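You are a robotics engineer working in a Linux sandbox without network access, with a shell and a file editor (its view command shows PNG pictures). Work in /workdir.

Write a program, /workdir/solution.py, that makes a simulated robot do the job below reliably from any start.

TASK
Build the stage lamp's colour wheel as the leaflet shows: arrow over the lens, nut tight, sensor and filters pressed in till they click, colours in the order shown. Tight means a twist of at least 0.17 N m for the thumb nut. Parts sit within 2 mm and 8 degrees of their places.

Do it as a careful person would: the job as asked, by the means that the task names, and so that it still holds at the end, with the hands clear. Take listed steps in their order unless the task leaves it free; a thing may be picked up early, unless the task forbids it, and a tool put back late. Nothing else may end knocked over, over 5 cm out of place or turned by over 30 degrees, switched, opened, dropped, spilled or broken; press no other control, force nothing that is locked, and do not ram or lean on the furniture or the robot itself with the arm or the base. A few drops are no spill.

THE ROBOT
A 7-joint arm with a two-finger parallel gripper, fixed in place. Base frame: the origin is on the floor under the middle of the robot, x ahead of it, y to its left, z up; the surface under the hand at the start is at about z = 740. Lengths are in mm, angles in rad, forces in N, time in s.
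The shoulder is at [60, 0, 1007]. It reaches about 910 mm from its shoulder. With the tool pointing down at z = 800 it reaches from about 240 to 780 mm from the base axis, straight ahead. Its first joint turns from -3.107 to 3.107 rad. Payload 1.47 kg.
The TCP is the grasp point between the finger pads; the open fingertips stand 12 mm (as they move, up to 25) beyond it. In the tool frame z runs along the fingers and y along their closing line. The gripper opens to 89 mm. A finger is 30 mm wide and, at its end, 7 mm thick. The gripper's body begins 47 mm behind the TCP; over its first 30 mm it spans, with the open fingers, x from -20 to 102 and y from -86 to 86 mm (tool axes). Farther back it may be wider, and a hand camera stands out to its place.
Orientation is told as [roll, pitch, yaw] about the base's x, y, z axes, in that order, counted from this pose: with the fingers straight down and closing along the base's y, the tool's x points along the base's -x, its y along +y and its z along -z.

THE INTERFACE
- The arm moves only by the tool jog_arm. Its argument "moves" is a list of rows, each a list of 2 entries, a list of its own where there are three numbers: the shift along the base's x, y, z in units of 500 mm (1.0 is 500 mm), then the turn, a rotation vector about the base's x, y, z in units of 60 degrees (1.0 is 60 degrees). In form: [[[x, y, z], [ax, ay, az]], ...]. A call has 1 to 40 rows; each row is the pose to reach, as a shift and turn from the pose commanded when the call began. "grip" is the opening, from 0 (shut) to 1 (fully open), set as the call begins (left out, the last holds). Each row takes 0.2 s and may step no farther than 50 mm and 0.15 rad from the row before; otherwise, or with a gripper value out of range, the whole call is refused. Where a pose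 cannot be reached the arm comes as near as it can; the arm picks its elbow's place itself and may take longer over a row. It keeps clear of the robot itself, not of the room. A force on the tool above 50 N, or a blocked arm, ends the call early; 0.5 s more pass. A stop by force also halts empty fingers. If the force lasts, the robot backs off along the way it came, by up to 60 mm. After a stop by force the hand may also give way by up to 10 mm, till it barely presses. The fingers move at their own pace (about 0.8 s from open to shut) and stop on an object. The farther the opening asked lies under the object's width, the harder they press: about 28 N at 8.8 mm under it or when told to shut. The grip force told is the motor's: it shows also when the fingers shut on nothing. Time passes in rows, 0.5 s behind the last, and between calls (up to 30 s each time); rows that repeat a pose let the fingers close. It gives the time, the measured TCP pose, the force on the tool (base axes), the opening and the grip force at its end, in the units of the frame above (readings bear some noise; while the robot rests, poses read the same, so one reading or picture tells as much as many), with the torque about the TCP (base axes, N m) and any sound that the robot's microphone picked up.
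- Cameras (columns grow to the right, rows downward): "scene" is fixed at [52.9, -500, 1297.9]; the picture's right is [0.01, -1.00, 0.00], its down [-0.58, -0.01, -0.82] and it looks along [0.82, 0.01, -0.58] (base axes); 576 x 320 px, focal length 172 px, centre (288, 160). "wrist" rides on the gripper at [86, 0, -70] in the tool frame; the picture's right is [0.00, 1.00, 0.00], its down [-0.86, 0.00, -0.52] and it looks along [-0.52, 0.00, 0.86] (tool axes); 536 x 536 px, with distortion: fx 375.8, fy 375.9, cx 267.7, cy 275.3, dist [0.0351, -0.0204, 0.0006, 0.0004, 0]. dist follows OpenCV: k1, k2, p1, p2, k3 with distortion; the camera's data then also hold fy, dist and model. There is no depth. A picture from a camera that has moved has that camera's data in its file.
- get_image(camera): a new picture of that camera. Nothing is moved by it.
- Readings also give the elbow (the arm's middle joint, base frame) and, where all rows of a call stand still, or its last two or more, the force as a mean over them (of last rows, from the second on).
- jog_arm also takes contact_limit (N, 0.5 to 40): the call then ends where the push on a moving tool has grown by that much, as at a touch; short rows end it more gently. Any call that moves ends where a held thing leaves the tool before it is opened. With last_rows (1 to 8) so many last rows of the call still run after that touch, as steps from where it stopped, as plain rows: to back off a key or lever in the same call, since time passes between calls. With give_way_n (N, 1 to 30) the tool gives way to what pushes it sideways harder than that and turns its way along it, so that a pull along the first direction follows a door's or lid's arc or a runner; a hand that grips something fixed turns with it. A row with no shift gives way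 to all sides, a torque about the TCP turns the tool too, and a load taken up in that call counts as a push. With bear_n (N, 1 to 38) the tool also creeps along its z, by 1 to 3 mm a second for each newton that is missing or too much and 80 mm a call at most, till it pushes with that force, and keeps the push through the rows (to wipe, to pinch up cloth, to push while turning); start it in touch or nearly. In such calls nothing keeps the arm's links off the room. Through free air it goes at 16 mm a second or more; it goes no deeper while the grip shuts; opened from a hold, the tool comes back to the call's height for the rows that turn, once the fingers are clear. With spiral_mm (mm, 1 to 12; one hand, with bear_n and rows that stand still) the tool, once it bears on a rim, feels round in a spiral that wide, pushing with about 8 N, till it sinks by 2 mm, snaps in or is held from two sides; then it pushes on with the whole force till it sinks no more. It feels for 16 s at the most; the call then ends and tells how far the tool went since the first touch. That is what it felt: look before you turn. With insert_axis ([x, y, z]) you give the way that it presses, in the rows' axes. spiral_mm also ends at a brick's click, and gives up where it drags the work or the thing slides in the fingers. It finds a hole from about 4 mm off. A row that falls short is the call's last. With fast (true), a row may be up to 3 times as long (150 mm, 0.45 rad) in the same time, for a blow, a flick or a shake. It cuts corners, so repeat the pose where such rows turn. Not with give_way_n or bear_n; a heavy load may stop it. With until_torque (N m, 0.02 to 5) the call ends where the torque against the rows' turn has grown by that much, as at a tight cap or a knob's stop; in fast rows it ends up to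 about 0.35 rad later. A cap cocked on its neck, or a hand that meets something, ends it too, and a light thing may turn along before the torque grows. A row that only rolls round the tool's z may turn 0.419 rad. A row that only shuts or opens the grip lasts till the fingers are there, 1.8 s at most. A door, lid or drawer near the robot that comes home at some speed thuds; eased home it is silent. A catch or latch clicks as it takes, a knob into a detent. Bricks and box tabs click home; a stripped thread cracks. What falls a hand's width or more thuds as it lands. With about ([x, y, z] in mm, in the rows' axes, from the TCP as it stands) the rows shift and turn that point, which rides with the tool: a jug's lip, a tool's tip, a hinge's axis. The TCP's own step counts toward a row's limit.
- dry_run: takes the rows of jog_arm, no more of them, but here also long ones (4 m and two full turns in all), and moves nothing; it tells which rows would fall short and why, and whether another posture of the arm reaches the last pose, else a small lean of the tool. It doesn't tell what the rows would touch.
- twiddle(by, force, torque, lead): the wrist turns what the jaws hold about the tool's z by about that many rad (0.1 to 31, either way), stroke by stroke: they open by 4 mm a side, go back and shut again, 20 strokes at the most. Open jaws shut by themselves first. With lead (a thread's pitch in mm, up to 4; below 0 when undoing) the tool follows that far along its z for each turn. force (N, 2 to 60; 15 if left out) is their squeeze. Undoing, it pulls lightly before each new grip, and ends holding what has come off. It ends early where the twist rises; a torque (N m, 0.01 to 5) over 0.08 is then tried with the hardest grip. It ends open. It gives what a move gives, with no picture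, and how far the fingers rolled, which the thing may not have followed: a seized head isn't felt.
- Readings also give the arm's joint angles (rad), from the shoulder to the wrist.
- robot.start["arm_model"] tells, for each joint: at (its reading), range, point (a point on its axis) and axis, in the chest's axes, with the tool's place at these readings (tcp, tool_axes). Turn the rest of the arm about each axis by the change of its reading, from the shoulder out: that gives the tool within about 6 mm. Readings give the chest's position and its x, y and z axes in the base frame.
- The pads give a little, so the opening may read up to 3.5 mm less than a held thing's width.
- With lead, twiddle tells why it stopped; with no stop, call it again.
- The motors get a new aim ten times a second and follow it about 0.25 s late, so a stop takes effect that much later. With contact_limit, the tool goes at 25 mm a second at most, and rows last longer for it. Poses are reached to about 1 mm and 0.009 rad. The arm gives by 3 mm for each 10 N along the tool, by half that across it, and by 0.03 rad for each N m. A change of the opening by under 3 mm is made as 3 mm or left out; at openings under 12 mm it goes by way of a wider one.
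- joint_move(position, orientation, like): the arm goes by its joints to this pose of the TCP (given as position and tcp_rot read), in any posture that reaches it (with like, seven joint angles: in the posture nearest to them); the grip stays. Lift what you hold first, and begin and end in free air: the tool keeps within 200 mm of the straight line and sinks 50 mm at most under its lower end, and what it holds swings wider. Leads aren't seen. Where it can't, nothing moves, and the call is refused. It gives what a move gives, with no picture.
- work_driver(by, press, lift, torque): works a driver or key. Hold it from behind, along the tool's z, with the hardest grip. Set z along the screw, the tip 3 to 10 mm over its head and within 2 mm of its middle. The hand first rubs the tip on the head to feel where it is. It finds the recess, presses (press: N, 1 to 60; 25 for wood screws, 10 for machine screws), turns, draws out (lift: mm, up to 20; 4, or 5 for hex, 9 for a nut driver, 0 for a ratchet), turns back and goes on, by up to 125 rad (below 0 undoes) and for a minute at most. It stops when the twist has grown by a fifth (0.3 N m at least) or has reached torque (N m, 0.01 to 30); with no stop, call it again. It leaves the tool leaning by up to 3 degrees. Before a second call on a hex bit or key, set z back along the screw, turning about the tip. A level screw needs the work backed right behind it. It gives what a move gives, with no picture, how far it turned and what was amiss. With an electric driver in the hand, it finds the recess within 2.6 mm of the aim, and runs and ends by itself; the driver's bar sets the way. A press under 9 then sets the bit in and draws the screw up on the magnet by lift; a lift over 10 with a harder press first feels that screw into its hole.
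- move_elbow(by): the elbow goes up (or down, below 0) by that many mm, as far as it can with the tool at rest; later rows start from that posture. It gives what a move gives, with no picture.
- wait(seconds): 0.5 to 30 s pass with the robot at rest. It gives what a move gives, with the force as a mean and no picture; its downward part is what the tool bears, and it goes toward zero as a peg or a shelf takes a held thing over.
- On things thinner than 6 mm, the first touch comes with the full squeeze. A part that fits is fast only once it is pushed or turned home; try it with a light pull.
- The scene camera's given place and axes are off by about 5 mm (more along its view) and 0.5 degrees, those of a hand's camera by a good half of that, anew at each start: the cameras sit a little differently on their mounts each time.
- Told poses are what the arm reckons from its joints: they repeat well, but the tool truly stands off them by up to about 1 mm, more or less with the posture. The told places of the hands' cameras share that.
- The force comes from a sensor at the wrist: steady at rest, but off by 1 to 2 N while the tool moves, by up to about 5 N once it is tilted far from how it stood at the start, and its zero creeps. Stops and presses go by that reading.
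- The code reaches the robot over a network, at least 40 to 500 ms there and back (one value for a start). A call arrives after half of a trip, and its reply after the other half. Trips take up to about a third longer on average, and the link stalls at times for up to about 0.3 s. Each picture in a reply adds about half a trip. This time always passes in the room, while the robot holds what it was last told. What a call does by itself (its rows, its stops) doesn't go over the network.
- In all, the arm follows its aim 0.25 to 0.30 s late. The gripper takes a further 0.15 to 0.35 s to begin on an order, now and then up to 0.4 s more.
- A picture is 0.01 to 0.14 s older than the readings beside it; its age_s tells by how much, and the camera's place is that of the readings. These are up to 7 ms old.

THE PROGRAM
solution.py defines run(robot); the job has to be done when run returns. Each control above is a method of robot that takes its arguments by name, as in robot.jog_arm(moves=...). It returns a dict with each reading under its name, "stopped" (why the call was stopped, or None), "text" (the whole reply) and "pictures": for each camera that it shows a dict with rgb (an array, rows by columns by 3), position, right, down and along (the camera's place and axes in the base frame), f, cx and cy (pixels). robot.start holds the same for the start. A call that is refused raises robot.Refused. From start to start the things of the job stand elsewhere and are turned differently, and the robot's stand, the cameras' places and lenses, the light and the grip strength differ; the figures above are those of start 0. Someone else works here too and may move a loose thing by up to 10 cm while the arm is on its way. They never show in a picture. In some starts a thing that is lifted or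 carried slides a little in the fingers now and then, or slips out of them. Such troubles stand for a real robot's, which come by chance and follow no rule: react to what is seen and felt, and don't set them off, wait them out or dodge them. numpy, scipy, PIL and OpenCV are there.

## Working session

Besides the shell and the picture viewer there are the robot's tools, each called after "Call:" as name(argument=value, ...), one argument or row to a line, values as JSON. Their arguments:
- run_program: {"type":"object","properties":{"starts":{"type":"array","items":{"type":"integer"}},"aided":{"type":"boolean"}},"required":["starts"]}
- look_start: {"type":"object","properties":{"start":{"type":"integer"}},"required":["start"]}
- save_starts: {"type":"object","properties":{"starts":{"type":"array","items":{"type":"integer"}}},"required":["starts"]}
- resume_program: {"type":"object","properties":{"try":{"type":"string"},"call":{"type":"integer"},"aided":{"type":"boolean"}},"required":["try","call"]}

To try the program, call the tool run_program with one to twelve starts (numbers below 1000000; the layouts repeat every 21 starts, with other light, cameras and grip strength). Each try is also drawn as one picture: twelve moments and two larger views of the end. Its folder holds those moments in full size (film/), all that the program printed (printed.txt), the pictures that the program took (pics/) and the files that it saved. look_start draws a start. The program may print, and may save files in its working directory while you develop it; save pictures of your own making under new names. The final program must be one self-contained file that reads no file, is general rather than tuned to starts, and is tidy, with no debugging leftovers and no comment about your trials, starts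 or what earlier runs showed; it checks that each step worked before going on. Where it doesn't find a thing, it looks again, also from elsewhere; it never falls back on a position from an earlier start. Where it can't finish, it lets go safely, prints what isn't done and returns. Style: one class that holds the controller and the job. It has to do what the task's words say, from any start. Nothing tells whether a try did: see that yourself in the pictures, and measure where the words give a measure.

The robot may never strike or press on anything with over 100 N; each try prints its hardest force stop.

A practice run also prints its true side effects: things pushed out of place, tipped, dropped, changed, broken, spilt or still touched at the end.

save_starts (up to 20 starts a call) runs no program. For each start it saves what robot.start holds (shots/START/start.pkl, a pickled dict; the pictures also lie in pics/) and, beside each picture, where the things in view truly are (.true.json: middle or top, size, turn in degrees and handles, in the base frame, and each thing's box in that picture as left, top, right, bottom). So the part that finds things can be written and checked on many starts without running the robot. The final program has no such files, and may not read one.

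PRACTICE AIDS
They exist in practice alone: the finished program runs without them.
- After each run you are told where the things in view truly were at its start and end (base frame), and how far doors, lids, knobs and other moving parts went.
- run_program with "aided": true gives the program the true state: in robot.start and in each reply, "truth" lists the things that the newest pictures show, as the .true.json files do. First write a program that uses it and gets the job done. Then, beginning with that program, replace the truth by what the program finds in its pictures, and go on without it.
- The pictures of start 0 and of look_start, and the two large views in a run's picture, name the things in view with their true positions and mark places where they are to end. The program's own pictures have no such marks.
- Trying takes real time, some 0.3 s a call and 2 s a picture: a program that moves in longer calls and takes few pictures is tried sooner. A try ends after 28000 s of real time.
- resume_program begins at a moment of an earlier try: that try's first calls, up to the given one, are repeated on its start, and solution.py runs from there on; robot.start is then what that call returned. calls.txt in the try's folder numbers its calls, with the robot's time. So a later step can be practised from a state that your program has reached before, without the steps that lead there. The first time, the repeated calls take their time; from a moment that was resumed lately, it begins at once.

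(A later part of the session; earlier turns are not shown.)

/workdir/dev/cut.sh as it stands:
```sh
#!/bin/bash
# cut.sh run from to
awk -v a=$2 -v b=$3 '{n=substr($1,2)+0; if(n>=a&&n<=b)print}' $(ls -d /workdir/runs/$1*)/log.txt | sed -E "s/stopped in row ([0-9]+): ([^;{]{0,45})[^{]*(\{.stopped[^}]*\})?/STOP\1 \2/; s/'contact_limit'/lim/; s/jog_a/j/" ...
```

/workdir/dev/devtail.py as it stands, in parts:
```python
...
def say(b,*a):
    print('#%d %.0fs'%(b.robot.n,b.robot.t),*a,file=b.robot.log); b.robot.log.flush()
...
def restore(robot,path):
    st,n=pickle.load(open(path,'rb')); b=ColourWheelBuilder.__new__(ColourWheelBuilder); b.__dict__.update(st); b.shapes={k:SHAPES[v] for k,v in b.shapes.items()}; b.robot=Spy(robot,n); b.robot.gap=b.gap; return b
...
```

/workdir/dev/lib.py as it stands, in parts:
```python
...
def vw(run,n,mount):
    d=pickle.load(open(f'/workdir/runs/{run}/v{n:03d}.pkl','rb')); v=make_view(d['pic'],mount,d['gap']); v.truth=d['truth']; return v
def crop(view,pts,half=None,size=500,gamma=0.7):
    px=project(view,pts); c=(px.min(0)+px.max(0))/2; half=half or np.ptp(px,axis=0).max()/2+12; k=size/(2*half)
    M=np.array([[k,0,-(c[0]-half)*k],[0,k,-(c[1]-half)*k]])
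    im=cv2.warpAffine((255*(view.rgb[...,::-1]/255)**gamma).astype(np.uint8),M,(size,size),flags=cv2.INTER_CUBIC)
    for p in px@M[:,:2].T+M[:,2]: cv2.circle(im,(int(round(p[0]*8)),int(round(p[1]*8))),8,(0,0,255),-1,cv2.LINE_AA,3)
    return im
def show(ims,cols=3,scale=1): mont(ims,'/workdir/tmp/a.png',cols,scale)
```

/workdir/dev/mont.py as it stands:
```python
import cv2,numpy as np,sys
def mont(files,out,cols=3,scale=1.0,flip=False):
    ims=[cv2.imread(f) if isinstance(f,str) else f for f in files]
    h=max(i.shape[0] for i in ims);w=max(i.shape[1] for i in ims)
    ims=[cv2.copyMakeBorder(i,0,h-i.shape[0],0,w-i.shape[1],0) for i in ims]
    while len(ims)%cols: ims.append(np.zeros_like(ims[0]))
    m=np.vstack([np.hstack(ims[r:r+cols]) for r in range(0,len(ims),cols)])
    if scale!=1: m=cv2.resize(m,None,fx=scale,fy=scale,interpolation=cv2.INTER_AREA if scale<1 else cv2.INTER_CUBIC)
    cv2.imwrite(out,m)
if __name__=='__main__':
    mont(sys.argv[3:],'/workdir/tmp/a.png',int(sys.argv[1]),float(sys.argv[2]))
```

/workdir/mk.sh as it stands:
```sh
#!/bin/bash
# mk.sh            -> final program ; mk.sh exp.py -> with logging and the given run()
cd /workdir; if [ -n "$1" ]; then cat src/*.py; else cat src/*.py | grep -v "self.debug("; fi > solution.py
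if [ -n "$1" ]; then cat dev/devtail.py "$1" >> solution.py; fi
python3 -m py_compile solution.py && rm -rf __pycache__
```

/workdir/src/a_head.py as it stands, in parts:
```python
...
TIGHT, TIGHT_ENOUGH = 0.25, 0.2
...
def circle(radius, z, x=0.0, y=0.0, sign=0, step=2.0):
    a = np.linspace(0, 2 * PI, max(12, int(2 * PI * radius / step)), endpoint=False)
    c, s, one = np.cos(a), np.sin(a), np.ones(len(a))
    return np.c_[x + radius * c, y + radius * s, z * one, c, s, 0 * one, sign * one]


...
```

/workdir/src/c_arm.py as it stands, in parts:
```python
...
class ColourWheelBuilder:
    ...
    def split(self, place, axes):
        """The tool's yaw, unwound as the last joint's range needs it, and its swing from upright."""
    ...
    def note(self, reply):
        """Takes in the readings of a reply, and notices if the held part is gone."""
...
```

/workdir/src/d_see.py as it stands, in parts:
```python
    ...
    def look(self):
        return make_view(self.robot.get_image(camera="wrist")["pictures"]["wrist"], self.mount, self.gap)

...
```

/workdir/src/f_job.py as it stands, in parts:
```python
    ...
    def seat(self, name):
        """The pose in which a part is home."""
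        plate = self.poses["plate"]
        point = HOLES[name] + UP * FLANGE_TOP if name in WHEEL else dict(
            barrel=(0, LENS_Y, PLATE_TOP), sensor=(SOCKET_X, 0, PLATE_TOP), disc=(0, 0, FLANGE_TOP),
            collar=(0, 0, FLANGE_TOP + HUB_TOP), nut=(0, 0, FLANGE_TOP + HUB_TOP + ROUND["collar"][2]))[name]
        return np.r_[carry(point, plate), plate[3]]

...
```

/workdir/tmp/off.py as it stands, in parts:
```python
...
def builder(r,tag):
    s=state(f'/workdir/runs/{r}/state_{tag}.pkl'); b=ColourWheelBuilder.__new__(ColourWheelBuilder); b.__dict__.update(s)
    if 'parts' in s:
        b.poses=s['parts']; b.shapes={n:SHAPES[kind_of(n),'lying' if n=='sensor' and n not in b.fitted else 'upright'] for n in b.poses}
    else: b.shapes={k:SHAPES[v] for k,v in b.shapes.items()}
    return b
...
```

```bash
cd /workdir && dev/cut.sh 019_start6 152 185 260; echo ...; dev/cut.sh 019_start6 254 268 260
```

```text
#152 image
#152 225s locate nut [(1.07, array([397.35, 282.68, 739.3 ,  -0.  ]), 'upright')]
#153 226s j2  p[397.2, 282.2, 784.9] r[-0.002, -0.007, -2.447] F[0.3, 0.0, 0.2] gap 39.6/0.1 q[ 0.3  0.2  0.3  2.4 -0.1  0.6  0.1]   
#154 227s j4 {lim: 5} p[397.2, 282.3, 769.9] r[-0.002, -0.005, -2.447] F[0.2, 0.2, 0.2] gap 39.6/0.0 q[ 0.4  0.3  0.3  2.4 -0.2  0.5  0.1]   
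#155 229s j1 {'grip': 0.16} p[397.2, 282.2, 769.9] r[-0.002, -0.005, -2.447] F[0.3, -0.1, 0.4] gap 23.5/24.8 q[ 0.4  0.3  0.3  2.4 -0.2  0.5  0.1]   
#156 image
#156 229s reference [-0.34  0.26 -0.89  0.   -0.02 -0.  ] 0.99
#157 230s j1  p[396.8, 281.9, 787.3] r[-0.002, -0.006, -2.448] F[0.2, 0.3, -0.3] gap 23.5/25.0 q[ 0.3  0.2  0.3  2.4 -0.1  0.6  0.1]   
#158 232s j10  p[579.7, 152.9, 919.6] r[-0.005, -0.01, -2.857] F[0.2, 0.0, -0.4] gap 23.5/24.7 q[ 0.1  0.3  0.2  1.8 -0.1  1.1  0. ]   
#159 image
#159 232s in hand [-0.15  0.02] 0.99
#159 232s base [589.15 155.99 794.5    1.48] 0.58
#160 233s j1  p[588.6, 155.6, 920.1] r[-0.005, -0.009, -2.855] F[0.1, -0.3, -0.3] gap 23.5/25.3 q[ 0.1  0.3  0.2  1.8 -0.1  1.1  0. ]   
#161 234s j2  p[589.0, 155.5, 867.8] r[-0.005, -0.009, -2.855] F[0.2, 0.0, -0.2] gap 23.5/24.3 q[ 0.1  0.4  0.2  1.8 -0.1  0.9  0. ]   
#162 237s j13 {lim: 3} p[589.2, 156.7, 857.8] r[-0.005, -0.009, -2.855] F[2.7, 1.8, -1.2] gap 23.5/24.5 q[ 0.1  0.4  0.2  1.8 -0.1  0.9  0.1] STOP9 the force on the tool changed by as much as w 
#162 237s touch nut [0.45 0.88 5.7 ]
#163 258s twidd {'by': 20, 'force': 15, 'torque': 0.25, 'lead': 1.0} p[589.7, 155.6, 857.8] r[-0.004, -0.007, -2.517] F[0.2, 0.1, 0.2] gap 0.0/22.7 q[ 0.1  0.4  0.2  1.8 -0.1  0.9 -0.3] the grip shut on nothing {'fingers rolled': 2.793, 'strokes': 2} 
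#164 258s j1 {'grip': 0.0} p[589.6, 155.6, 857.8] r[-0.004, -0.007, -2.517] F[0.2, 0.1, 0.3] gap 0.0/22.3 q[ 0.1  0.4  0.2  1.8 -0.1  0.9 -0.3]   
#165 265s j30 {'until_torque': 0.25} p[589.7, 155.5, 857.7] r[-0.003, -0.005, -3.038] F[0.2, 0.1, 0.2] gap 0.0/22.5 q[ 0.2  0.4  0.1  1.8 -0.1  0.9  0.2]   
#166 267s j1 {'grip': 0.41} p[589.8, 155.5, 857.7] r[-0.002, -0.005, -3.038] F[0.2, 0.0, 0.2] gap 36.1/0.0 q[ 0.2  0.4  0.1  1.8 -0.1  0.9  0.2]   
#167 268s j1 {'grip': 0.0} p[589.8, 155.5, 857.7] r[-0.002, -0.005, -3.038] F[0.2, 0.1, 0.0] gap 0.0/22.8 q[ 0.2  0.4  0.1  1.8 -0.1  0.9  0.2]   
#168 275s j30 {'until_torque': 0.2} p[589.7, 155.5, 857.9] r[-0.002, -0.004, 2.718] F[0.1, -0.1, 0.0] gap 0.0/22.6 q[ 0.2  0.4  0.   1.9 -0.   0.9  0.7]   
#169 276s j1 {'grip': 0.41} p[589.8, 155.4, 857.8] r[-0.002, -0.004, 2.718] F[0.2, 0.0, 0.1] gap 36.1/0.0 q[ 0.2  0.4  0.   1.9 -0.   0.9  0.7]   
#170 279s twidd {'by': 20, 'force': 15, 'torque': 0.25, 'lead': 1.0} p[589.8, 155.4, 857.8] r[-0.002, -0.004, 2.718] F[0.3, 0.0, -0.1] gap 0.0/22.4 q[ 0.2  0.4  0.   1.9 -0.   0.9  0.7] the jaws are shut, and hold nothing {'fingers rolled': 0.0, 'strokes': 0} 
#171 280s j1 {'grip': 0.0} p[589.8, 155.4, 857.8] r[-0.002, -0.004, 2.718] F[0.2, 0.0, 0.0] gap 0.0/22.7 q[ 0.2  0.4  0.   1.9 -0.   0.9  0.7]   
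#172 287s j30 {'until_torque': 0.25} p[589.5, 156.1, 858.0] r[-0.002, -0.004, 2.19] F[0.3, 0.1, 0.1] gap 0.0/23.1 q[ 0.3  0.4 -0.   1.9  0.   0.9  1.2]   
#173 288s j1 {'grip': 0.41} p[590.1, 155.3, 858.0] r[-0.002, -0.004, 2.19] F[0.4, 0.1, 0.1] gap 36.1/0.0 q[ 0.3  0.4 -0.   1.9  0.   0.9  1.2]   
#174 290s j1 {'grip': 0.0} p[590.1, 155.3, 858.0] r[-0.002, -0.004, 2.19] F[0.3, 0.2, 0.2] gap 0.0/23.2 q[ 0.3  0.4 -0.   1.9  0.   0.9  1.2]   
#175 296s j30 {'until_torque': 0.2} p[589.9, 155.4, 857.3] r[-0.004, -0.002, 1.671] F[0.2, 0.0, 0.1] gap 0.0/22.8 q[ 0.4  0.4 -0.1  1.9  0.1  0.9  1.7]   
#176 298s j1 {'grip': 0.41} p[589.9, 155.4, 857.3] r[-0.004, -0.002, 1.671] F[0.2, 0.0, 0.1] gap 36.1/0.0 q[ 0.4  0.4 -0.1  1.9  0.1  0.9  1.7]   
#177 300s twidd {'by': 20, 'force': 15, 'torque': 0.25, 'lead': 1.0} p[589.9, 155.4, 857.3] r[-0.004, -0.002, 1.671] F[0.2, 0.0, 0.1] gap 0.0/22.1 q[ 0.4  0.4 -0.1  1.9  0.1  0.9  1.7] the jaws are shut, and hold nothing {'fingers rolled': 0.0, 'strokes': 0} 
#178 301s j1 {'grip': 0.0} p[589.9, 155.4, 857.3] r[-0.004, -0.002, 1.671] F[0.2, 0.1, 0.1] gap 0.0/22.6 q[ 0.4  0.4 -0.1  1.9  0.1  0.9  1.7]   
#179 308s j30 {'until_torque': 0.25} p[589.8, 155.8, 857.8] r[-0.005, -0.002, 1.143] F[0.3, 0.0, 0.0] gap 0.0/22.9 q[ 0.5  0.4 -0.2  1.9  0.1  0.9  2.2]   
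#180 309s j1 {'grip': 0.41} p[589.8, 155.9, 857.8] r[-0.005, -0.002, 1.143] F[0.3, 0.2, 0.0] gap 36.1/0.0 q[ 0.5  0.4 -0.2  1.9  0.1  0.9  2.2]   
#181 311s j1 {'grip': 0.0} p[589.8, 155.9, 857.8] r[-0.005, -0.002, 1.143] F[0.3, 0.1, 0.0] gap 0.0/22.4 q[ 0.5  0.4 -0.2  1.9  0.1  0.9  2.2]   
#182 317s j30 {'until_torque': 0.2} p[589.9, 155.6, 857.7] r[-0.005, -0.002, 0.616] F[0.2, 0.1, 0.3] gap 0.0/22.5 q[ 0.5  0.4 -0.3  1.9  0.1  0.9  2.7]   
#183 319s j1 {'grip': 0.41} p[589.9, 155.6, 857.6] r[-0.005, -0.002, 0.616] F[0.4, 0.0, 0.3] gap 36.1/0.0 q[ 0.5  0.4 -0.3  1.9  0.1  0.9  2.7]   
#184 322s twidd {'by': 20, 'force': 15, 'torque': 0.25, 'lead': 1.0} p[589.9, 155.6, 857.6] r[-0.005, -0.002, 0.616] F[0.3, 0.0, 0.3] gap 0.0/22.7 q[ 0.5  0.4 -0.3  1.9  0.1  0.9  2.7] the jaws are shut, and hold nothing {'fingers rolled': 0.0, 'strokes': 0} 
#185 322s j1 {'grip': 0.0} p[589.9, 155.6, 857.6] r[-0.005, -0.002, 0.616] F[0.3, 0.0, 0.3] gap 0.0/23.0 q[ 0.5  0.4 -0.3  1.9  0.1  0.9  2.7]   
...
#254 437s twidd {'by': 6, 'force': 15, 'torque': 0.25, 'lead': 1.0} p[582.8, 149.1, 854.8] r[0.014, -0.003, -0.402] F[0.3, -0.1, 0.2] gap 0.0/22.8 q[ 1.3  1.6 -1.8  1.8  1.6  1.8  3.1] the jaws are shut, and hold nothing {'fingers rolled': 0.0, 'strokes': 0} 
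#255 438s j1 {'grip': 0.0} p[582.8, 149.1, 854.8] r[0.014, -0.003, -0.402] F[0.3, 0.1, 0.3] gap 0.0/22.2 q[ 1.3  1.6 -1.8  1.8  1.6  1.8  3.1]   
#256 439s j30 {'until_torque': 0.25} p[582.6, 149.8, 855.1] r[0.007, 0.0, -0.401] F[-0.3, 0.1, 1.6] gap 0.0/22.7 q[ 1.3  1.6 -1.8  1.8  1.5  1.8  3.1]  {'out of reach, approached as far as the arm can': 'row 3 (row 3: joint 7 at its end (1 is at the shoulder);
#257 440s j1 {'grip': 0.41} p[582.6, 150.1, 854.3] r[0.007, 0.0, -0.401] F[0.5, 0.3, 0.2] gap 36.1/0.0 q[ 1.3  1.6 -1.8  1.8  1.5  1.8  3.1]   
#258 442s j1 {'grip': 0.0} p[582.4, 149.0, 854.6] r[0.005, 0.0, -0.403] F[0.3, -2.1, 1.1] gap 0.0/22.4 q[ 1.3  1.6 -1.8  1.8  1.5  1.8  3.1]   
#259 444s j30 {'until_torque': 0.2} p[582.5, 149.7, 855.1] r[0.005, 0.0, -0.403] F[-0.3, -2.0, 2.2] gap 0.0/22.5 q[ 1.3  1.6 -1.8  1.8  1.6  1.8  3.1]  {'out of reach, approached as far as the arm can': 'row 3 (row 3: joint 7 at its end (1 is at the shoulder);
#260 445s j1 {'grip': 0.41} p[581.7, 150.6, 854.1] r[0.005, 0.0, -0.403] F[0.4, 0.3, 0.2] gap 36.1/0.0 q[ 1.3  1.6 -1.8  1.8  1.6  1.8  3.1]   
#260 445s MISHAP the nut does not get tight
#261 446s j1 {'grip': 0.5} p[581.7, 150.6, 854.1] r[0.005, 0.0, -0.403] F[0.5, 0.2, 0.1] gap 44.9/0.0 q[ 1.3  1.6 -1.8  1.8  1.6  1.8  3.1]   
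#262 447s j1  p[581.7, 149.8, 888.7] r[0.005, -0.001, -0.403] F[0.4, 0.3, 0.1] gap 44.9/0.0 q[ 1.3  1.6 -1.9  1.8  1.5  1.9  3.1]   
#262 447s > fit nut 1
#262 447s > search nut
#263 448s j1  p[581.8, 150.2, 890.8] r[0.005, 0.0, -0.403] F[0.3, 0.3, 0.3] gap 44.9/0.2 q[ 1.3  1.6 -1.9  1.8  1.5  1.9  3.1]   
#264 450s j20 {'grip': 1.0} p[581.8, 150.2, 891.2] r[0.005, 0.0, -0.403] F[0.6, 0.3, 0.2] gap 88.9/0.1 q[ 1.3  1.6 -1.9  1.8  1.5  1.9  3.1]  {'out of reach, approached as far as the arm can': 'row 1 (row 1: joint 7 at its end (1 is at the shoulder); short by 
#264 450s MISHAP the hand did not get where it was sent
#265 450s j1 {'grip': 1.0} p[581.8, 150.2, 891.2] r[0.005, 0.0, -0.403] F[0.5, 0.3, 0.1] gap 88.9/0.0 q[ 1.3  1.6 -1.9  1.8  1.5  1.9  3.1]   
#266 451s j1  p[581.8, 150.2, 891.2] r[0.005, 0.0, -0.403] F[0.5, 0.2, 0.1] gap 88.9/0.0 q[ 1.3  1.6 -1.9  1.8  1.5  1.9  3.1]   
#266 451s > fit nut 2
#266 451s > search nut
#267 452s j1  p[582.7, 150.9, 894.1] r[0.005, 0.0, -0.401] F[0.4, 0.3, 0.2] gap 88.9/0.0 q[ 1.3  1.6 -1.9  1.7  1.5  1.9  3.1]   
#268 453s j20 {'grip': 1.0} p[582.7, 150.7, 894.0] r[0.005, 0.0, -0.403] F[0.3, 0.3, 0.1] gap 88.9/0.0 q[ 1.3  1.6 -1.9  1.7  1.5  1.9  3.1]  {'out of reach, approached as far as the arm can': 'row 1 (row 1: joint 7 at its end (1 is at the shoulder); short by 
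#268 453s MISHAP the hand did not get where it was sent
```

View /workdir/runs/019_start6/film.png

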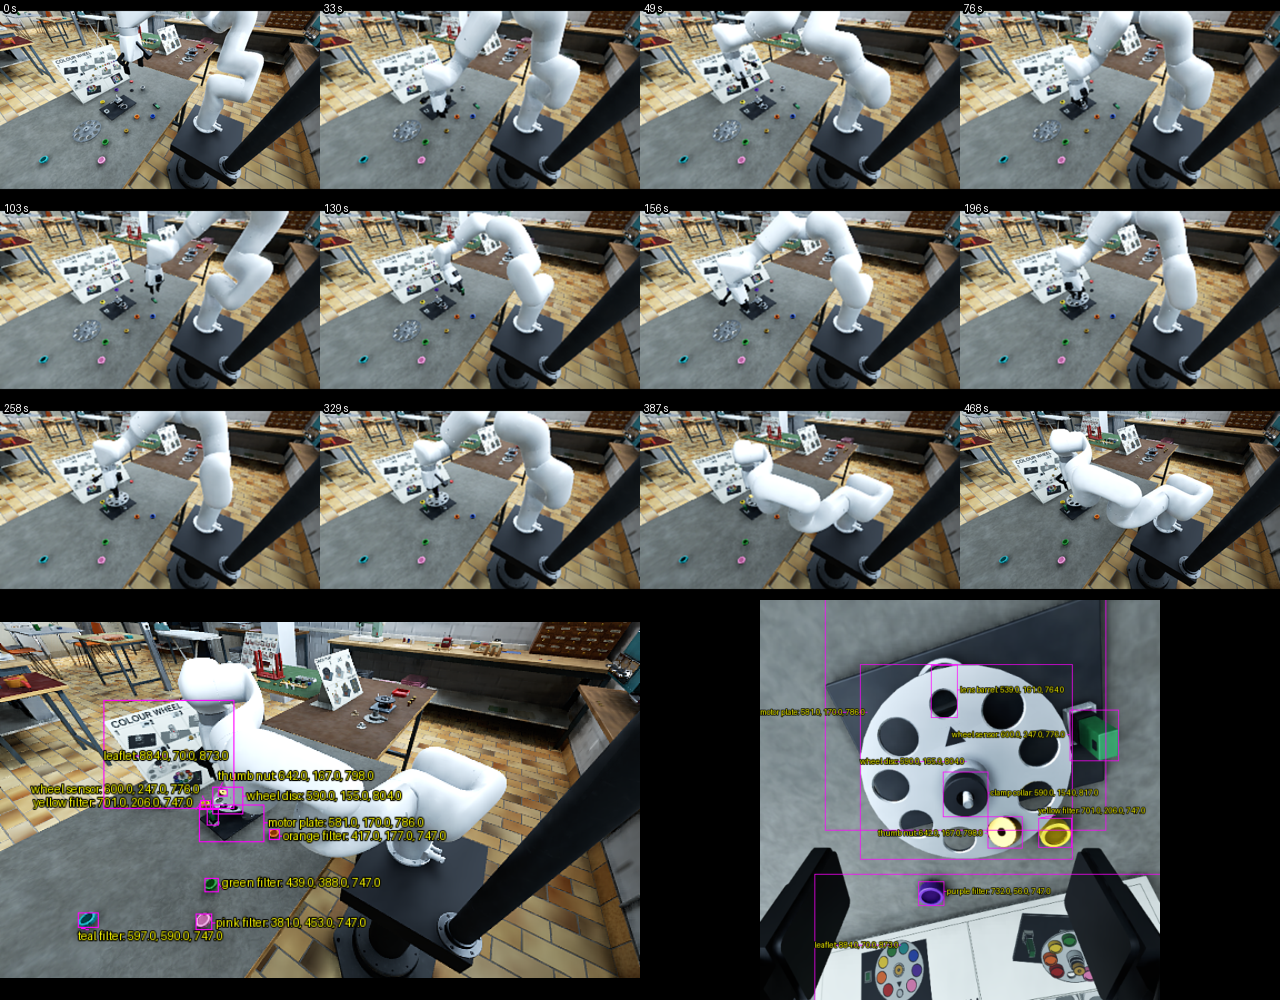

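```bash
cd /workdir && for r in runs/01[5679]_start*; do echo "== $r"; n=$(grep -m1 twidd $r/log.txt | cut -d' ' -f1 | tr -d '#'); [ -n "$n" ] && dev/cut.sh $(basename $r) $((n-2)) $((n+3)) 230 | grep -E 'twidd|lim|spiral|touch|until' | sed -E "s/r\[[^]]*\] //; s/q\[[^]]*\]//; s/\{'by[^}]*\}//; s/the force on the tool changed by as much as w//"; done; ls runs/019_start6 runs/019_start6/film
```

```text
== runs/015_start2
== runs/016_start0
#171 340s j12 {lim: 3} p[612.2, 192.9, 859.2] F[0.0, 0.1, 0.4] gap 24.0/23.6  STOP7  
#171 340s touch nut [-0.5   0.28  5.8 ]
#172 405s twidd  p[613.1, 192.9, 855.9] F[-0.2, 0.2, 0.4] gap 36.7/0.0   {'fingers rolled': 19.024, 'strokes': 7} 
#173 465s twidd  p[612.8, 193.5, 853.5] F[-0.3, 0.1, 0.6] gap 35.6/0.1   {'fingers rolled': 15.533, 'strokes': 6} 
#174 500s twidd  p[613.5, 193.3, 852.8] F[-0.6, 0.6, 0.3] gap 36.5/0.1  the twist at the wrist rose to the torque aske
== runs/016_start1
#171 281s j12 {lim: 3} p[618.7, 17.5, 858.5] F[0.3, 0.0, 0.0] gap 24.1/23.9  STOP7  
#171 281s touch nut [-0.48 -0.25  5.8 ]
#172 345s twidd  p[619.6, 17.0, 855.3] F[0.5, 0.6, -0.2] gap 36.0/0.1   {'fingers rolled': 19.024, 'strokes': 7} 
#173 407s twidd  p[620.0, 17.5, 854.1] F[0.7, 0.6, -0.3] gap 36.0/0.1   {'fingers rolled': 15.708, 'strokes': 6} 
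#174 442s twidd  p[620.0, 17.2, 853.0] F[0.4, 0.5, -0.4] gap 37.0/0.0  the twist at the wrist rose to the torque asked
== runs/016_start3
#135 258s j12 {lim: 3} p[382.2, 68.8, 858.4] F[0.6, -0.1, 0.4] gap 23.2/22.6  STOP8  
#135 258s touch nut [-0.56 -0.57  5.9 ]
#136 322s twidd  p[381.4, 68.6, 854.5] F[0.5, -0.3, -0.1] gap 35.5/0.1   {'fingers rolled': 19.199, 'strokes': 7} 
#137 382s twidd  p[382.1, 68.6, 852.2] F[0.4, -0.4, 0.0] gap 35.5/0.1   {'fingers rolled': 15.708, 'strokes': 6} 
#138 407s twidd  p[382.0, 68.6, 851.6] F[0.3, -0.3, -0.3] gap 35.5/0.1  the twist at the wrist rose to the torque ask
== runs/016_start4
#167 303s j5 {'bear_n': 6, 'spiral_mm': 3} p[465.8, 171.0, 859.4] F[-0.2, 0.0, 0.1] gap 23.2/24.5  STOP5 it sank and bears again, or is held from two {'the tool went si
#168 304s spiral [-0.1  -0.32  6.1 ] None
#169 365s twidd  p[466.2, 171.2, 855.7] F[0.0, 0.0, 0.3] gap 35.7/0.1   {'fingers rolled': 18.326, 'strokes': 7} 
#170 425s twidd  p[466.3, 171.0, 852.3] F[-0.1, 0.0, 0.4] gap 35.7/0.0   {'fingers rolled': 15.708, 'strokes': 6} 
#171 459s twidd  p[466.4, 171.2, 852.3] F[-0.2, 0.0, 0.4] gap 35.7/0.1  the twist at the wrist rose to the torque a
== runs/017_start10
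#159 266s j5 {'bear_n': 6, 'spiral_mm': 3} p[552.8, 203.0, 858.4] F[1.0, 0.3, 1.0] gap 23.2/27.8  STOP5 it sank and bears again, or is held from two {'the tool went sin
#160 266s spiral [-0.36  0.43  5.4 ] None
#161 327s twidd  p[553.3, 203.4, 855.9] F[-0.2, -0.8, 0.5] gap 35.5/0.0   {'fingers rolled': 18.5, 'strokes': 7} 
#162 387s twidd  p[553.7, 203.7, 853.6] F[0.1, -0.4, 0.7] gap 35.5/0.0   {'fingers rolled': 15.708, 'strokes': 6} 
#163 420s twidd  p[553.0, 203.2, 853.4] F[-0.1, -0.1, 0.9] gap 35.5/0.1  the twist at the wrist rose to the torque as
== runs/017_start11
== runs/017_start12
#143 245s j5 {'bear_n': 6, 'spiral_mm': 3} p[506.3, 159.5, 861.1] F[-0.2, -0.6, 0.6] gap 23.1/27.9  STOP5 it sank and bears again, or is held from two {'the tool went sinc
#144 246s spiral [-0.84 -0.92  5.76] None
#145 308s twidd  p[506.3, 159.9, 857.8] F[0.1, -0.1, 0.2] gap 35.7/0.0   {'fingers rolled': 18.326, 'strokes': 7} 
#146 369s twidd  p[506.7, 159.7, 854.4] F[-0.2, -0.1, -0.1] gap 35.7/0.1   {'fingers rolled': 15.708, 'strokes': 6} 
#147 403s twidd  p[506.5, 160.0, 853.7] F[0.2, 0.1, 0.2] gap 35.7/0.0  the twist at the wrist rose to the torque ask
== runs/017_start5
== runs/017_start6
#146 238s j5 {'bear_n': 6, 'spiral_mm': 3} p[590.0, 157.1, 857.7] F[0.0, 0.3, 0.7] gap 23.1/24.4  STOP5 it sank and bears again, or is held from two {'the tool went sin
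#147 239s spiral [0.47 0.66 5.4 ] None
#148 303s twidd  p[590.3, 157.4, 853.8] F[0.2, 0.0, 0.1] gap 35.6/0.1   {'fingers rolled': 18.5, 'strokes': 7} 
#149 363s twidd  p[589.9, 157.3, 851.6] F[0.3, 0.1, 0.2] gap 35.6/0.0   {'fingers rolled': 16.232, 'strokes': 6} 
#150 388s twidd  p[589.9, 157.3, 851.7] F[0.3, 0.3, 0.1] gap 35.6/0.0  the twist at the wrist rose to the torque aske
== runs/017_start7
#141 284s j12 {lim: 3} p[536.1, 201.1, 860.7] F[-0.2, 0.0, -0.3] gap 23.9/25.0  STOP7  
#141 284s touch nut [-0.18 -0.03  7.2 ]
#142 286s j7 {lim: 6} p[535.9, 200.8, 859.2] F[-0.7, -0.3, 0.2] gap 23.9/25.2  STOP4  
#142 286s touch nut [-0.38 -0.33  5.7 ]
#143 348s twidd  p[535.2, 201.2, 856.6] F[0.3, 0.0, 0.1] gap 36.0/0.0   {'fingers rolled': 18.5, 'strokes': 7} 
#144 410s twidd  p[534.9, 200.5, 854.6] F[0.3, -0.2, 0.4] gap 36.0/0.1   {'fingers rolled': 15.708, 'strokes': 6} 
#145 445s twidd  p[534.8, 200.4, 853.9] F[0.1, -0.2, 0.4] gap 36.4/0.2  the twist at the wrist rose to the torque asked
== runs/017_start8
#148 260s j12 {lim: 3} p[527.5, 292.9, 859.3] F[-0.3, 0.4, -0.3] gap 23.9/24.3  STOP7  
#148 260s touch nut [-0.26  0.62  6.1 ]
#149 324s twidd  p[527.4, 293.0, 855.8] F[-0.1, 0.1, -0.1] gap 36.8/0.1   {'fingers rolled': 19.024, 'strokes': 7} 
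#150 385s twidd  p[527.4, 293.0, 853.4] F[0.2, 0.0, -0.1] gap 35.6/0.1   {'fingers rolled': 15.708, 'strokes': 6} 
#151 418s twidd  p[527.6, 293.0, 853.3] F[0.1, -0.1, -0.2] gap 35.6/0.0  the twist at the wrist rose to the torque ask
== runs/017_start9
#154 258s j12 {lim: 3} p[423.5, -6.5, 860.4] F[-0.9, 0.7, 0.0] gap 23.9/25.6  STOP6  
#154 258s touch nut [-0.02 -0.07  7.6 ]
#155 259s j8 {lim: 6} p[422.8, -6.5, 858.8] F[-0.7, 0.2, 0.2] gap 23.9/26.0  STOP4  
#155 259s touch nut [-0.72 -0.07  6.  ]
#156 324s twidd  p[422.0, -7.0, 856.2] F[-0.1, 0.3, -0.1] gap 35.9/0.1   {'fingers rolled': 19.199, 'strokes': 7} 
#157 387s twidd  p[422.2, -7.3, 854.2] F[0.1, 0.1, 0.1] gap 35.9/0.0   {'fingers rolled': 15.708, 'strokes': 6} 
#158 412s twidd  p[422.1, -7.2, 854.3] F[-0.2, 0.2, 0.0] gap 35.9/0.0  the twist at the wrist rose to the torque aske
== runs/019_start1
== runs/019_start10
#174 259s j13 {lim: 3} p[552.3, 203.2, 858.9] F[0.3, -0.1, 0.7] gap 23.6/25.4  STOP8  
#174 259s touch nut [-0.36 -0.31  5.9 ]
#175 321s twidd  p[553.5, 203.3, 855.8] F[0.2, -0.3, 0.4] gap 35.5/0.0   {'fingers rolled': 19.024, 'strokes': 7} 
#176 382s twidd  p[552.7, 203.6, 853.6] F[0.1, -0.4, 0.4] gap 35.5/0.0   {'fingers rolled': 15.708, 'strokes': 6} 
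#177 414s twidd  p[553.9, 203.5, 853.2] F[0.1, -0.2, 0.3] gap 35.5/0.1  the twist at the wrist rose to the torque ask
== runs/019_start11
== runs/019_start4
#155 278s j5 {'bear_n': 6, 'spiral_mm': 3} p[467.2, 171.5, 858.6] F[0.2, -0.2, 0.4] gap 23.2/24.2  STOP5 it sank and bears again, or is held from two {'the tool went sin
#156 279s spiral [-0.34  0.38  5.9 ] 
#157 342s twidd  p[466.3, 170.5, 855.0] F[-0.1, -0.3, 0.0] gap 35.7/0.1   {'fingers rolled': 18.326, 'strokes': 7} 
#158 403s twidd  p[465.9, 170.9, 853.2] F[0.1, -0.2, 0.2] gap 35.7/0.2   {'fingers rolled': 15.708, 'strokes': 6} 
#159 437s twidd  p[466.4, 170.9, 853.5] F[0.0, -0.2, 0.4] gap 35.7/0.1  the twist at the wrist rose to the torque as
== runs/019_start5
#191 340s j5 {'bear_n': 6, 'spiral_mm': 3} p[409.2, 196.2, 857.4] F[0.0, 0.1, 0.5] gap 24.1/22.7  STOP5 it sank and bears again, or is held from two {'the tool went si
#192 341s spiral [-0.04  0.12  5.2 ] 
#193 404s twidd  p[408.7, 196.0, 854.5] F[-0.5, -0.1, -0.6] gap 35.9/0.1   {'fingers rolled': 18.326, 'strokes': 7} 
#194 466s twidd  p[408.5, 196.2, 852.4] F[-0.6, -0.3, -0.9] gap 35.9/0.0   {'fingers rolled': 15.708, 'strokes': 6} 
#195 500s twidd  p[408.4, 196.2, 852.4] F[-0.8, 0.1, -0.6] gap 36.3/0.0  the twist at the wrist rose to the torque 
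== runs/019_start6
#162 237s j13 {lim: 3} p[589.2, 156.7, 857.8] F[2.7, 1.8, -1.2] gap 23.5/24.5  STOP9  
#162 237s touch nut [0.45 0.88 5.7 ]
#163 258s twidd  p[589.7, 155.6, 857.8] F[0.2, 0.1, 0.2] gap 0.0/22.7  the grip shut on nothing {'fingers rolled': 
#165 265s j30 {'until_torque': 0.25} p[589.7, 155.5, 857.7] F[0.2, 0.1, 0.2] gap 0.0/22.5    
== runs/019_start8
#160 260s j13 {lim: 3} p[527.8, 293.2, 858.5] F[-0.2, 1.0, -0.2] gap 23.9/25.1  STOP8  
#160 260s touch nut [-1.1   1.07  5.8 ]
#161 324s twidd  p[527.5, 293.4, 856.5] F[0.1, 0.1, -0.2] gap 35.6/0.0   {'fingers rolled': 18.5, 'strokes': 7} 
#162 384s twidd  p[527.1, 292.8, 853.5] F[0.3, 0.2, -0.2] gap 36.3/0.2   {'fingers rolled': 15.708, 'strokes': 6} 
#163 418s twidd  p[527.6, 293.6, 853.2] F[0.2, 0.1, 0.0] gap 35.6/0.0  the twist at the wrist rose to the torque ask
== runs/019_start9
#163 260s j13 {lim: 3} p[423.0, -5.9, 861.7] F[-0.3, -0.2, -0.1] gap 23.9/25.5  STOP8  
#163 260s touch nut [ 0.03 -0.29  7.8 ]
#164 261s j8 {lim: 6} p[423.0, -6.3, 859.9] F[-0.4, -1.2, 0.3] gap 23.9/25.9  STOP3  
#164 261s touch nut [ 0.03 -0.69  6.  ]
#165 326s twidd  p[421.8, -6.6, 856.2] F[0.0, 0.6, 0.0] gap 35.9/0.1   {'fingers rolled': 18.326, 'strokes': 7} 
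#166 389s twidd  p[421.4, -6.6, 853.5] F[-0.2, 0.6, 0.0] gap 35.9/0.1   {'fingers rolled': 15.533, 'strokes': 6} 
#167 424s twidd  p[422.7, -5.8, 852.6] F[0.1, 0.2, -0.2] gap 36.5/0.1  the twist at the wrist rose to the torque aske
runs/019_start6:
calls.txt
film
film.png
log.txt
pics
printed.txt
solution.py
state_barrel.pkl
state_collar.pkl
state_disc.pkl
state_prep.pkl
state_sensor.pkl
v004.pkl
v006.pkl
v008.pkl
v010.pkl
v017.pkl
v020.pkl
v023.pkl
v026.pkl
v029.pkl
v035.pkl
v038.pkl
v048.pkl
v051.pkl
v059.pkl
v062.pkl
v073.pkl
v085.pkl
v091.pkl
v094.pkl
v113.pkl
v116.pkl
v121.pkl
v124.pkl
v132.pkl
v135.pkl
v139.pkl
v142.pkl
v149.pkl
v152.pkl
v156.pkl
v159.pkl

runs/019_start6/film:
00_0s.png
01_33s.png
02_49s.png
03_76s.png
04_103s.png
05_130s.png
06_156s.png
07_196s.png
08_258s.png
09_329s.png
10_387s.png
11_468s.pngawk: warning: command line argument `/workdir/runs/019_start1' is a directory: skipped
awk: warning: command line argument `/workdir/runs/019_start10' is a directory: skipped
```

```bash
cd /workdir && sed -n 158,166p runs/019_start6/calls.txt | cut -c1-400; cat dev/lib.py; cat dev/vm.py; ls dev; cat tmp/off.py
```

```text
158 232.4 s jog_arm
159 232.5 s get_image
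160 233.4 s jog_arm
161 234.5 s jog_arm
162 236.8 s jog_arm
163 257.5 s twiddle
164 258.4 s jog_arm
165 265.1 s jog_arm
166 266.7 s jog_arm
import sys,pickle,glob,os,re
os.environ['OMP_NUM_THREADS']='1'
sys.path.insert(0,'/workdir/dev')
exec("".join(open(f).read() for f in sorted(glob.glob("/workdir/src/*.py"))))
ColourWheelBuilder.debug=lambda self,*a: print(*a)
from mont import mont
np.set_printoptions(precision=2,suppress=True,linewidth=200)
def state(path): return pickle.load(open(path,'rb'))[0]
def vw(run,n,mount):
    d=pickle.load(open(f'/workdir/runs/{run}/v{n:03d}.pkl','rb')); v=make_view(d['pic'],mount,d['gap']); v.truth=d['truth']; return v
def crop(view,pts,half=None,size=500,gamma=0.7):
    px=project(view,pts); c=(px.min(0)+px.max(0))/2; half=half or np.ptp(px,axis=0).max()/2+12; k=size/(2*half)
    M=np.array([[k,0,-(c[0]-half)*k],[0,k,-(c[1]-half)*k]])
    im=cv2.warpAffine((255*(view.rgb[...,::-1]/255)**gamma).astype(np.uint8),M,(size,size),flags=cv2.INTER_CUBIC)
    for p in px@M[:,:2].T+M[:,2]: cv2.circle(im,(int(round(p[0]*8)),int(round(p[1]*8))),8,(0,0,255),-1,cv2.LINE_AA,3)
    return im
def show(ims,cols=3,scale=1): mont(ims,'/workdir/tmp/a.png',cols,scale)
import sys; exec(open('/workdir/dev/lib.py').read())
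# vm.py run cols scale n...
run=glob.glob('/workdir/runs/'+sys.argv[1]+'*')[0]
ims=[]
for n in sys.argv[4:]:
    d=pickle.load(open(f'{run}/v{int(n):03d}.pkl','rb')); im=np.ascontiguousarray((255*(d['pic']['rgb'][...,::-1]/255)**0.8).astype(np.uint8)); cv2.putText(im,n,(5,25),0,0.9,(0,255,255),2); ims.append(im)
show(ims,int(sys.argv[2]),float(sys.argv[3]))
base.py
cut.sh
devtail.py
e1.py
e2.py
e3.py
full.py
kin.py
lg.sh
lib.py
mont.py
t1.py
t2.py
t3.py
t4.py
t5.py
t6.py
t7.py
vis.py
vm.py
x1.py
exec(open('/workdir/dev/lib.py').read())
import time
def builder(r,tag):
    s=state(f'/workdir/runs/{r}/state_{tag}.pkl'); b=ColourWheelBuilder.__new__(ColourWheelBuilder); b.__dict__.update(s)
    if 'parts' in s:
        b.poses=s['parts']; b.shapes={n:SHAPES[kind_of(n),'lying' if n=='sensor' and n not in b.fitted else 'upright'] for n in b.poses}
    else: b.shapes={k:SHAPES[v] for k,v in b.shapes.items()}
    return b
if __name__=='__main__':
  for r,tag,name,ns in (('017_start5','prep','barrel',(30,32,34,36)),('017_start11','barrel','sensor',(96,100,102))):
    b=builder(r,tag); b.poses.pop(name)
    for n in ns:
        t=time.time(); b.traces_of(name,[vw(r,n,b.mount)]); print(n,round(time.time()-t,1))
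```

```bash
cd /workdir && python3 dev/vm.py 019_start6 2 1.0 156 159 && echo ok
```

```text
ok
```

```bash
cd /workdir && cat > dev/x2.py <<'EOF'
def run(robot):
    b=restore(robot,'/workdir/runs/019_start6/state_collar.pkl'); b.robot.n=162; b.note(robot.start); b.aim=(b.place,b.axes); b.robot.gap=b.gap
    b.look()
    b.note(b.robot.wait(seconds=1)); 
    b.note(b.robot.twiddle(by=2.5, force=15, torque=TIGHT, lead=1.0)); b.look(); say(b,b.robot.T.get('nut'))
    b.note(b.robot.twiddle(by=2.5, force=15, torque=TIGHT, lead=1.0)); b.look(); say(b,b.robot.T.get('nut'))
    b.note(b.robot.twiddle(by=2.5, force=15, torque=TIGHT, lead=1.0)); b.look(); say(b,b.robot.T.get('nut'))
EOF
./mk.sh dev/x2.py
```

```text
(no output)
```

Call:
resume_program(
  try="019_start6",
  call=162,
  aided=true,
)

```text
start 6: the program ran to its end; ended at 286 s after 8 calls; force stops 0; side effects: none; picture: runs/020_start6/film.png
truly, at the start (base frame, mm): motor plate middle [583.0, 173.0, 786.0], turned 84.0 degrees; lens barrel middle [564.0, -62.0, 755.0], turned -73.0 degrees; wheel disc middle [585.0, 394.0, 749.0], turned -172.0 degrees; clamp collar middle [632.0, -7.0, 744.0], turned 85.0 degrees; wheel sensor middle [373.0, 33.0, 747.0], turned 162.0 degrees; thumb nut middle [398.0, 284.0, 747.0], turned 120.0 degrees; red filter middle [717.0, -95.0, 747.0], turned 73.0 degrees; orange filter middle [417.0, 177.0, 747.0], turned 144.0 degrees; yellow filter middle [701.0, 206.0, 747.0], turned 166.0 degrees; green filter middle [439.0, 388.0, 747.0], turned -53.0 degrees; teal filter middle [597.0, 590.0, 747.0], turned 97.0 degrees; blue filter middle [339.0, 122.0, 747.0], turned 72.0 degrees; purple filter middle [732.0, 56.0, 747.0],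 turned -99.0 degrees; pink filter middle [381.0, 453.0, 747.0], turned 165.0 degrees
truly, at the end (base frame, mm): motor plate middle [582.0, 172.0, 786.0], turned 84.0 degrees; lens barrel middle [540.0, 163.0, 764.0], turned -73.0 degrees; wheel disc middle [591.0, 157.0, 804.0], turned 84.0 degrees; clamp collar middle [591.0, 157.0, 817.0], turned 101.0 degrees; wheel sensor middle [601.0, 249.0, 776.0], turned 84.0 degrees; thumb nut middle [591.0, 158.0, 835.0], turned 21.0 degrees; orange filter middle [417.0, 177.0, 747.0], turned 144.0 degrees; yellow filter middle [701.0, 206.0, 747.0], turned 166.0 degrees; green filter middle [439.0, 388.0, 747.0], turned -53.0 degrees; teal filter middle [597.0, 590.0, 747.0], turned 97.0 degrees; blue filter middle [339.0, 122.0, 747.0], turned 72.0 degrees; pink filter middle [381.0, 453.0, 747.0], turned 165.0 degrees; leaflet middle [884.0, 70.0, 873.0], turned -94.0 degrees
```

```bash
cd /workdir && dev/cut.sh 020_start6 160 180 300; python3 dev/vm.py 020_start6 2 1.0 163 166 168 170
```

```text
#163 image
#164 238s wait {'seconds': 1} p[588.5, 155.6, 860.3] r[-0.005, -0.01, -2.856] F[0.3, 0.4, 0.4] gap 23.1/24.3 q[ 0.1  0.4  0.2  1.8 -0.1  0.9  0. ]   
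#165 247s twidd {'by': 2.5, 'force': 15, 'torque': 0.25, 'lead': 1.0} p[590.5, 155.9, 859.6] r[0.011, 0.001, 0.928] F[0.1, -0.2, 0.2] gap 35.6/0.1 q[ 0.5  0.4 -0.2  1.8  0.1  0.9  2.4]  {'fingers rolled': 2.496, 'strokes': 2} 
#166 image
#166 247s {'name': 'thumb nut', 'centre': [591.0, 158.0, 835.0], 'size': [24.0, 24.0, 15.0], 'yaw': -56.0, 'tilt': 0, 'foot_top_z': [828.0, 843.0]}
#167 270s twidd {'by': 2.5, 'force': 15, 'torque': 0.25, 'lead': 1.0} p[590.2, 156.1, 859.0] r[0.012, -0.005, 1.572] F[0.1, 0.1, 0.1] gap 35.6/0.2 q[ 0.4  0.4 -0.1  1.8  0.1  0.9  1.8]  {'fingers rolled': 2.496, 'strokes': 3} 
#168 image
#168 270s {'name': 'thumb nut', 'centre': [591.0, 158.0, 835.0], 'size': [24.0, 24.0, 15.0], 'yaw': 163.0, 'tilt': 0, 'foot_top_z': [828.0, 843.0]}
#169 286s twidd {'by': 2.5, 'force': 15, 'torque': 0.25, 'lead': 1.0} p[590.3, 157.0, 858.2] r[0.01, -0.004, 1.187] F[0.4, -0.1, 0.1] gap 35.6/0.0 q[ 0.5  0.4 -0.2  1.8  0.1  0.9  2.2]  {'fingers rolled': 2.496, 'strokes': 2} 
#170 image
#170 286s {'name': 'thumb nut', 'centre': [591.0, 158.0, 835.0], 'size': [24.0, 24.0, 15.0], 'yaw': 21.0, 'tilt': 0, 'foot_top_z': [827.0, 842.0]}
```

View /workdir/tmp/a.png

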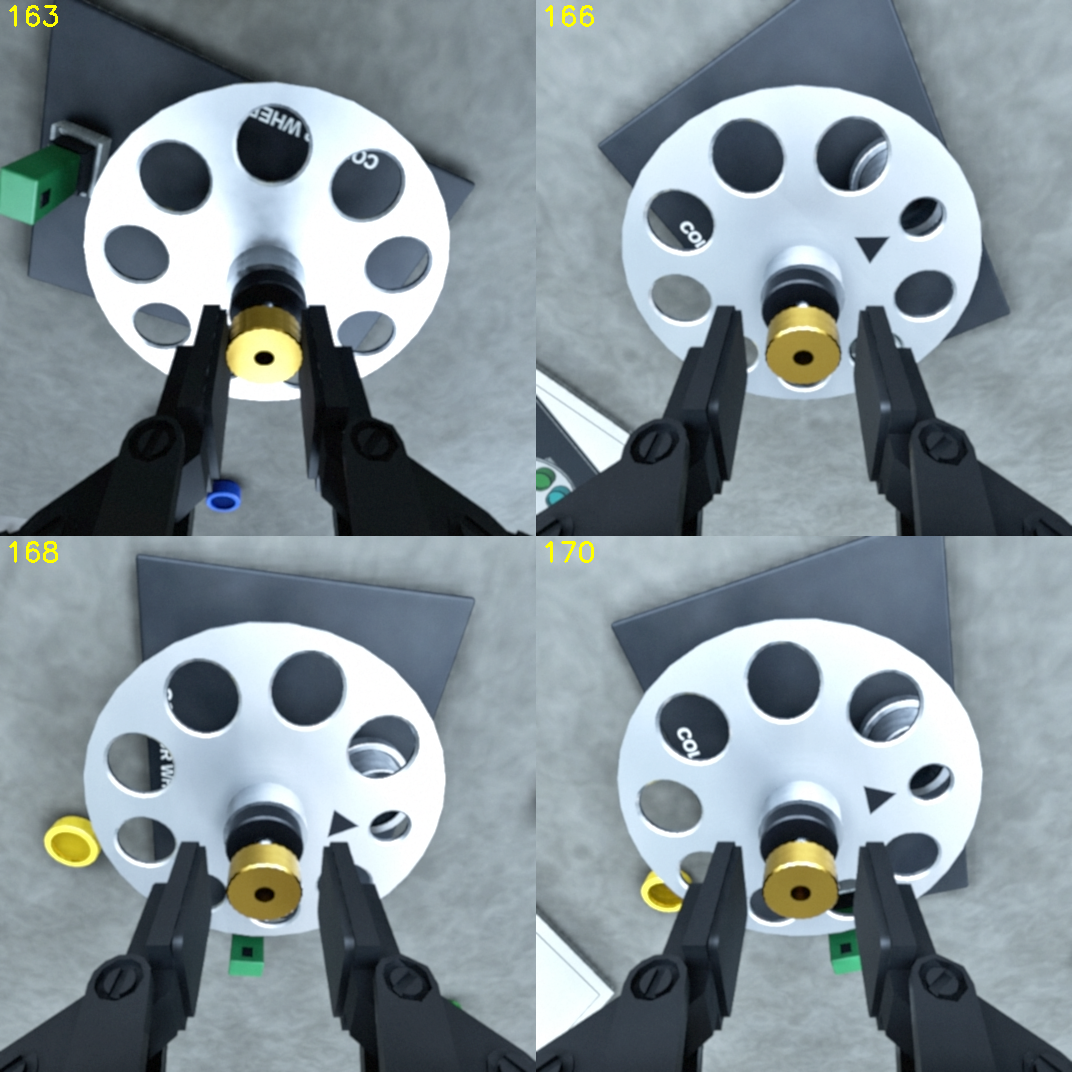

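```bash
cd /workdir && dev/cut.sh 019_start11 147 165 220 | sed -E "s/q\[[^]]*\]//"; cat > tmp/q1.py <<'EOF'
exec(open('/workdir/tmp/off.py').read().split("if __name__")[0])
b=builder('019_start11','disc')
ims=[]
for n in (154,165,170):
    v=vw('019_start11',n,b.mount); s=b.seat('collar')
    print([t for t in v.truth if 'collar' in t['name'] or 'disc' in t['name']])
    pts=np.vstack([circle(14,9,step=6)[:,:3],circle(3,92-73.2,step=3)[:,:3],circle(16,0,step=6)[:,:3]])+s[:3]
    ims.append(crop(v,pts,size=520))
show(ims,3)
EOF
python3 tmp/q1.py; grep -h -E "touch collar|check collar|spiral" runs/019_*/log.txt | grep -A2 collar | grep -v "jog_a" | cut -c1-100
```

```text
#147 image
#147 250s locate collar [(0.97, array([ 730.51, -205.43,  740.06,   -0.  ]), 'upright')]
#148 251s j2  p[730.4, -205.5, 781.0] r[0.002, 0.003, 2.793] F[-0.3, -0.2, 0.9] gap 44.4/0.0    
#149 253s j4 {lim: 5} p[730.7, -205.7, 767.2] r[0.002, 0.002, 2.793] F[0.1, 0.0, 0.5] gap 44.4/0.0    
#150 254s j1 {'grip': 0.21} p[730.6, -205.8, 767.2] r[0.002, 0.002, 2.793] F[0.2, 0.0, 0.7] gap 27.6/23.9    
#151 image
#151 254s reference [ 0.12 -0.23 -0.86  0.   -0.03 -0.  ] 0.92
#152 256s j1  p[731.1, -205.8, 785.8] r[0.002, 0.002, 2.793] F[0.1, 0.3, 0.4] gap 27.6/23.8    
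#153 260s j14  p[531.8, 68.9, 917.0] r[0.002, 0.0, -2.995] F[0.1, 0.2, 0.3] gap 26.8/22.8    
#154 image
#154 260s in hand [-0.03  0.01] 0.91
#154 260s base [541.55  71.04 795.26   0.13] 0.81
#155 261s j1  p[542.1, 70.4, 917.1] r[0.002, 0.0, -2.995] F[0.0, 0.0, 0.2] gap 26.8/22.9    
#156 262s j2  p[542.2, 70.4, 864.5] r[0.002, 0.0, -2.997] F[0.0, 0.0, 0.3] gap 26.8/22.6    
#157 263s j1  p[541.6, 71.4, 865.9] r[0.002, 0.0, -2.997] F[0.3, 0.1, 0.3] gap 26.8/23.3    
#158 266s j19 {lim: 3} p[541.9, 71.7, 857.3] r[0.002, 0.0, -2.997] F[0.0, 0.1, 0.6] gap 26.8/22.7  STOP8 the force on the tool changed by as much as w 
#158 266s touch collar [ 0.16  0.57 16.9 ]
#159 267s j14 {lim: 6} p[541.9, 71.6, 857.0] r[0.002, 0.0, -2.995] F[0.0, -0.1, 0.4] gap 26.8/22.9  STOP4 the force on the tool changed by as much as w 
#159 267s touch collar [ 0.16  0.47 16.6 ]
#160 278s j5 {'bear_n': 6, 'spiral_mm': 3} p[539.5, 72.0, 839.4] r[0.007, 0.014, -2.998] F[0.9, -0.7, 0.9] gap 26.8/22.5  STOP5 it sank and bears again, or is held from two {'the tool
#161 278s j1  p[539.6, 71.8, 839.5] r[0.002, 0.002, -2.999] F[0.5, -0.6, 0.7] gap 26.8/23.1    
#161 278s spiral [-2.14  0.67 -0.9 ] 
#162 280s j1 {'grip': 0.44} p[539.4, 72.2, 839.4] r[0.002, 0.002, -2.999] F[0.2, -0.1, 0.4] gap 39.2/0.0    
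#163 281s j2  p[539.2, 72.8, 914.7] r[0.0, 0.003, -2.999] F[0.2, 0.0, -0.3] gap 39.2/0.1    
#164 283s j1 {'grip': 0.79} p[539.2, 72.6, 914.8] r[0.002, 0.003, -2.999] F[0.1, 0.2, 0.5] gap 70.4/0.0    
#165 image
#165 283s base [541.17  70.87 795.26   0.13] 0.85
#165 283s check collar [-1.65  1.51  0.   -0.  ] 0.89 None
#165 283s MISHAP the collar is not seen in its place
[{'name': 'wheel disc', 'centre': [541.0, 70.0, 804.0], 'size': [142.0, 142.0, 18.0], 'yaw': 8.0, 'tilt': 0, 'foot_top_z': [795.0, 813.0]}, {'name': 'clamp collar', 'centre': [532.0, 69.0, 894.0], 'size': [28.0, 28.0, 9.0], 'yaw': 83.0, 'tilt': 0, 'foot_top_z': [890.0, 899.0]}]
[{'name': 'wheel disc', 'centre': [541.0, 70.0, 804.0], 'size': [142.0, 142.0, 18.0], 'yaw': 8.0, 'tilt': 0, 'foot_top_z': [795.0, 813.0]}, {'name': 'clamp collar', 'centre': [540.0, 71.0, 817.0], 'size': [28.0, 28.0, 9.0], 'yaw': 83.0, 'tilt': 0, 'foot_top_z': [813.0, 822.0]}]
[{'name': 'wheel disc', 'centre': [541.0, 70.0, 804.0], 'size': [142.0, 142.0, 18.0], 'yaw': 8.0, 'tilt': 0, 'foot_top_z': [795.0, 813.0]}, {'name': 'clamp collar', 'centre': [540.0, 71.0, 817.0], 'size': [28.0, 28.0, 9.0], 'yaw': 83.0, 'tilt': 0, 'foot_top_z': [813.0, 822.0]}]
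#166 261s touch collar [-0.03  0.12 -0.5 ]
#170 265s check collar [ 0.44  0.27 -0.    0.  ] 0.89 None
#144 224s touch collar [0.5  0.27 0.  ]
#148 227s check collar [0.33 0.21 0.   0.  ] 0.9 None
#158 266s touch collar [ 0.16  0.57 16.9 ]
#159 267s touch collar [ 0.16  0.47 16.6 ]
#161 278s spiral [-2.14  0.67 -0.9 ] 
#165 283s check collar [-1.65  1.51  0.   -0.  ] 0.89 None
#136 248s touch collar [ 0.66  0.34 -0.2 ]
#140 252s check collar [ 0.77 -0.07  0.   -0.  ] 0.93 None
#156 279s spiral [-0.34  0.38  5.9 ] 
#171 303s touch collar [ 0.07  0.03 -0.3 ]
#175 309s check collar [ 0.31 -0.41 -0.    0.  ] 0.89 None
#192 341s spiral [-0.04  0.12  5.2 ] 
--
#145 218s touch collar [ 0.06 -0.25 -0.1 ]
#149 222s check collar [ 0.66 -0.74 -0.    0.  ] 0.89 None
#125 215s spiral [-0.56  1.02 -0.4 ] 
#143 240s touch collar [0.51 0.11 0.  ]
#147 244s check collar [ 0.72 -0.75  0.   -0.  ] 0.93 None
#144 237s touch collar [-0.43  0.8   0.1 ]
#148 242s check collar [0.19 0.91 0.   0.  ] 0.86 None
```

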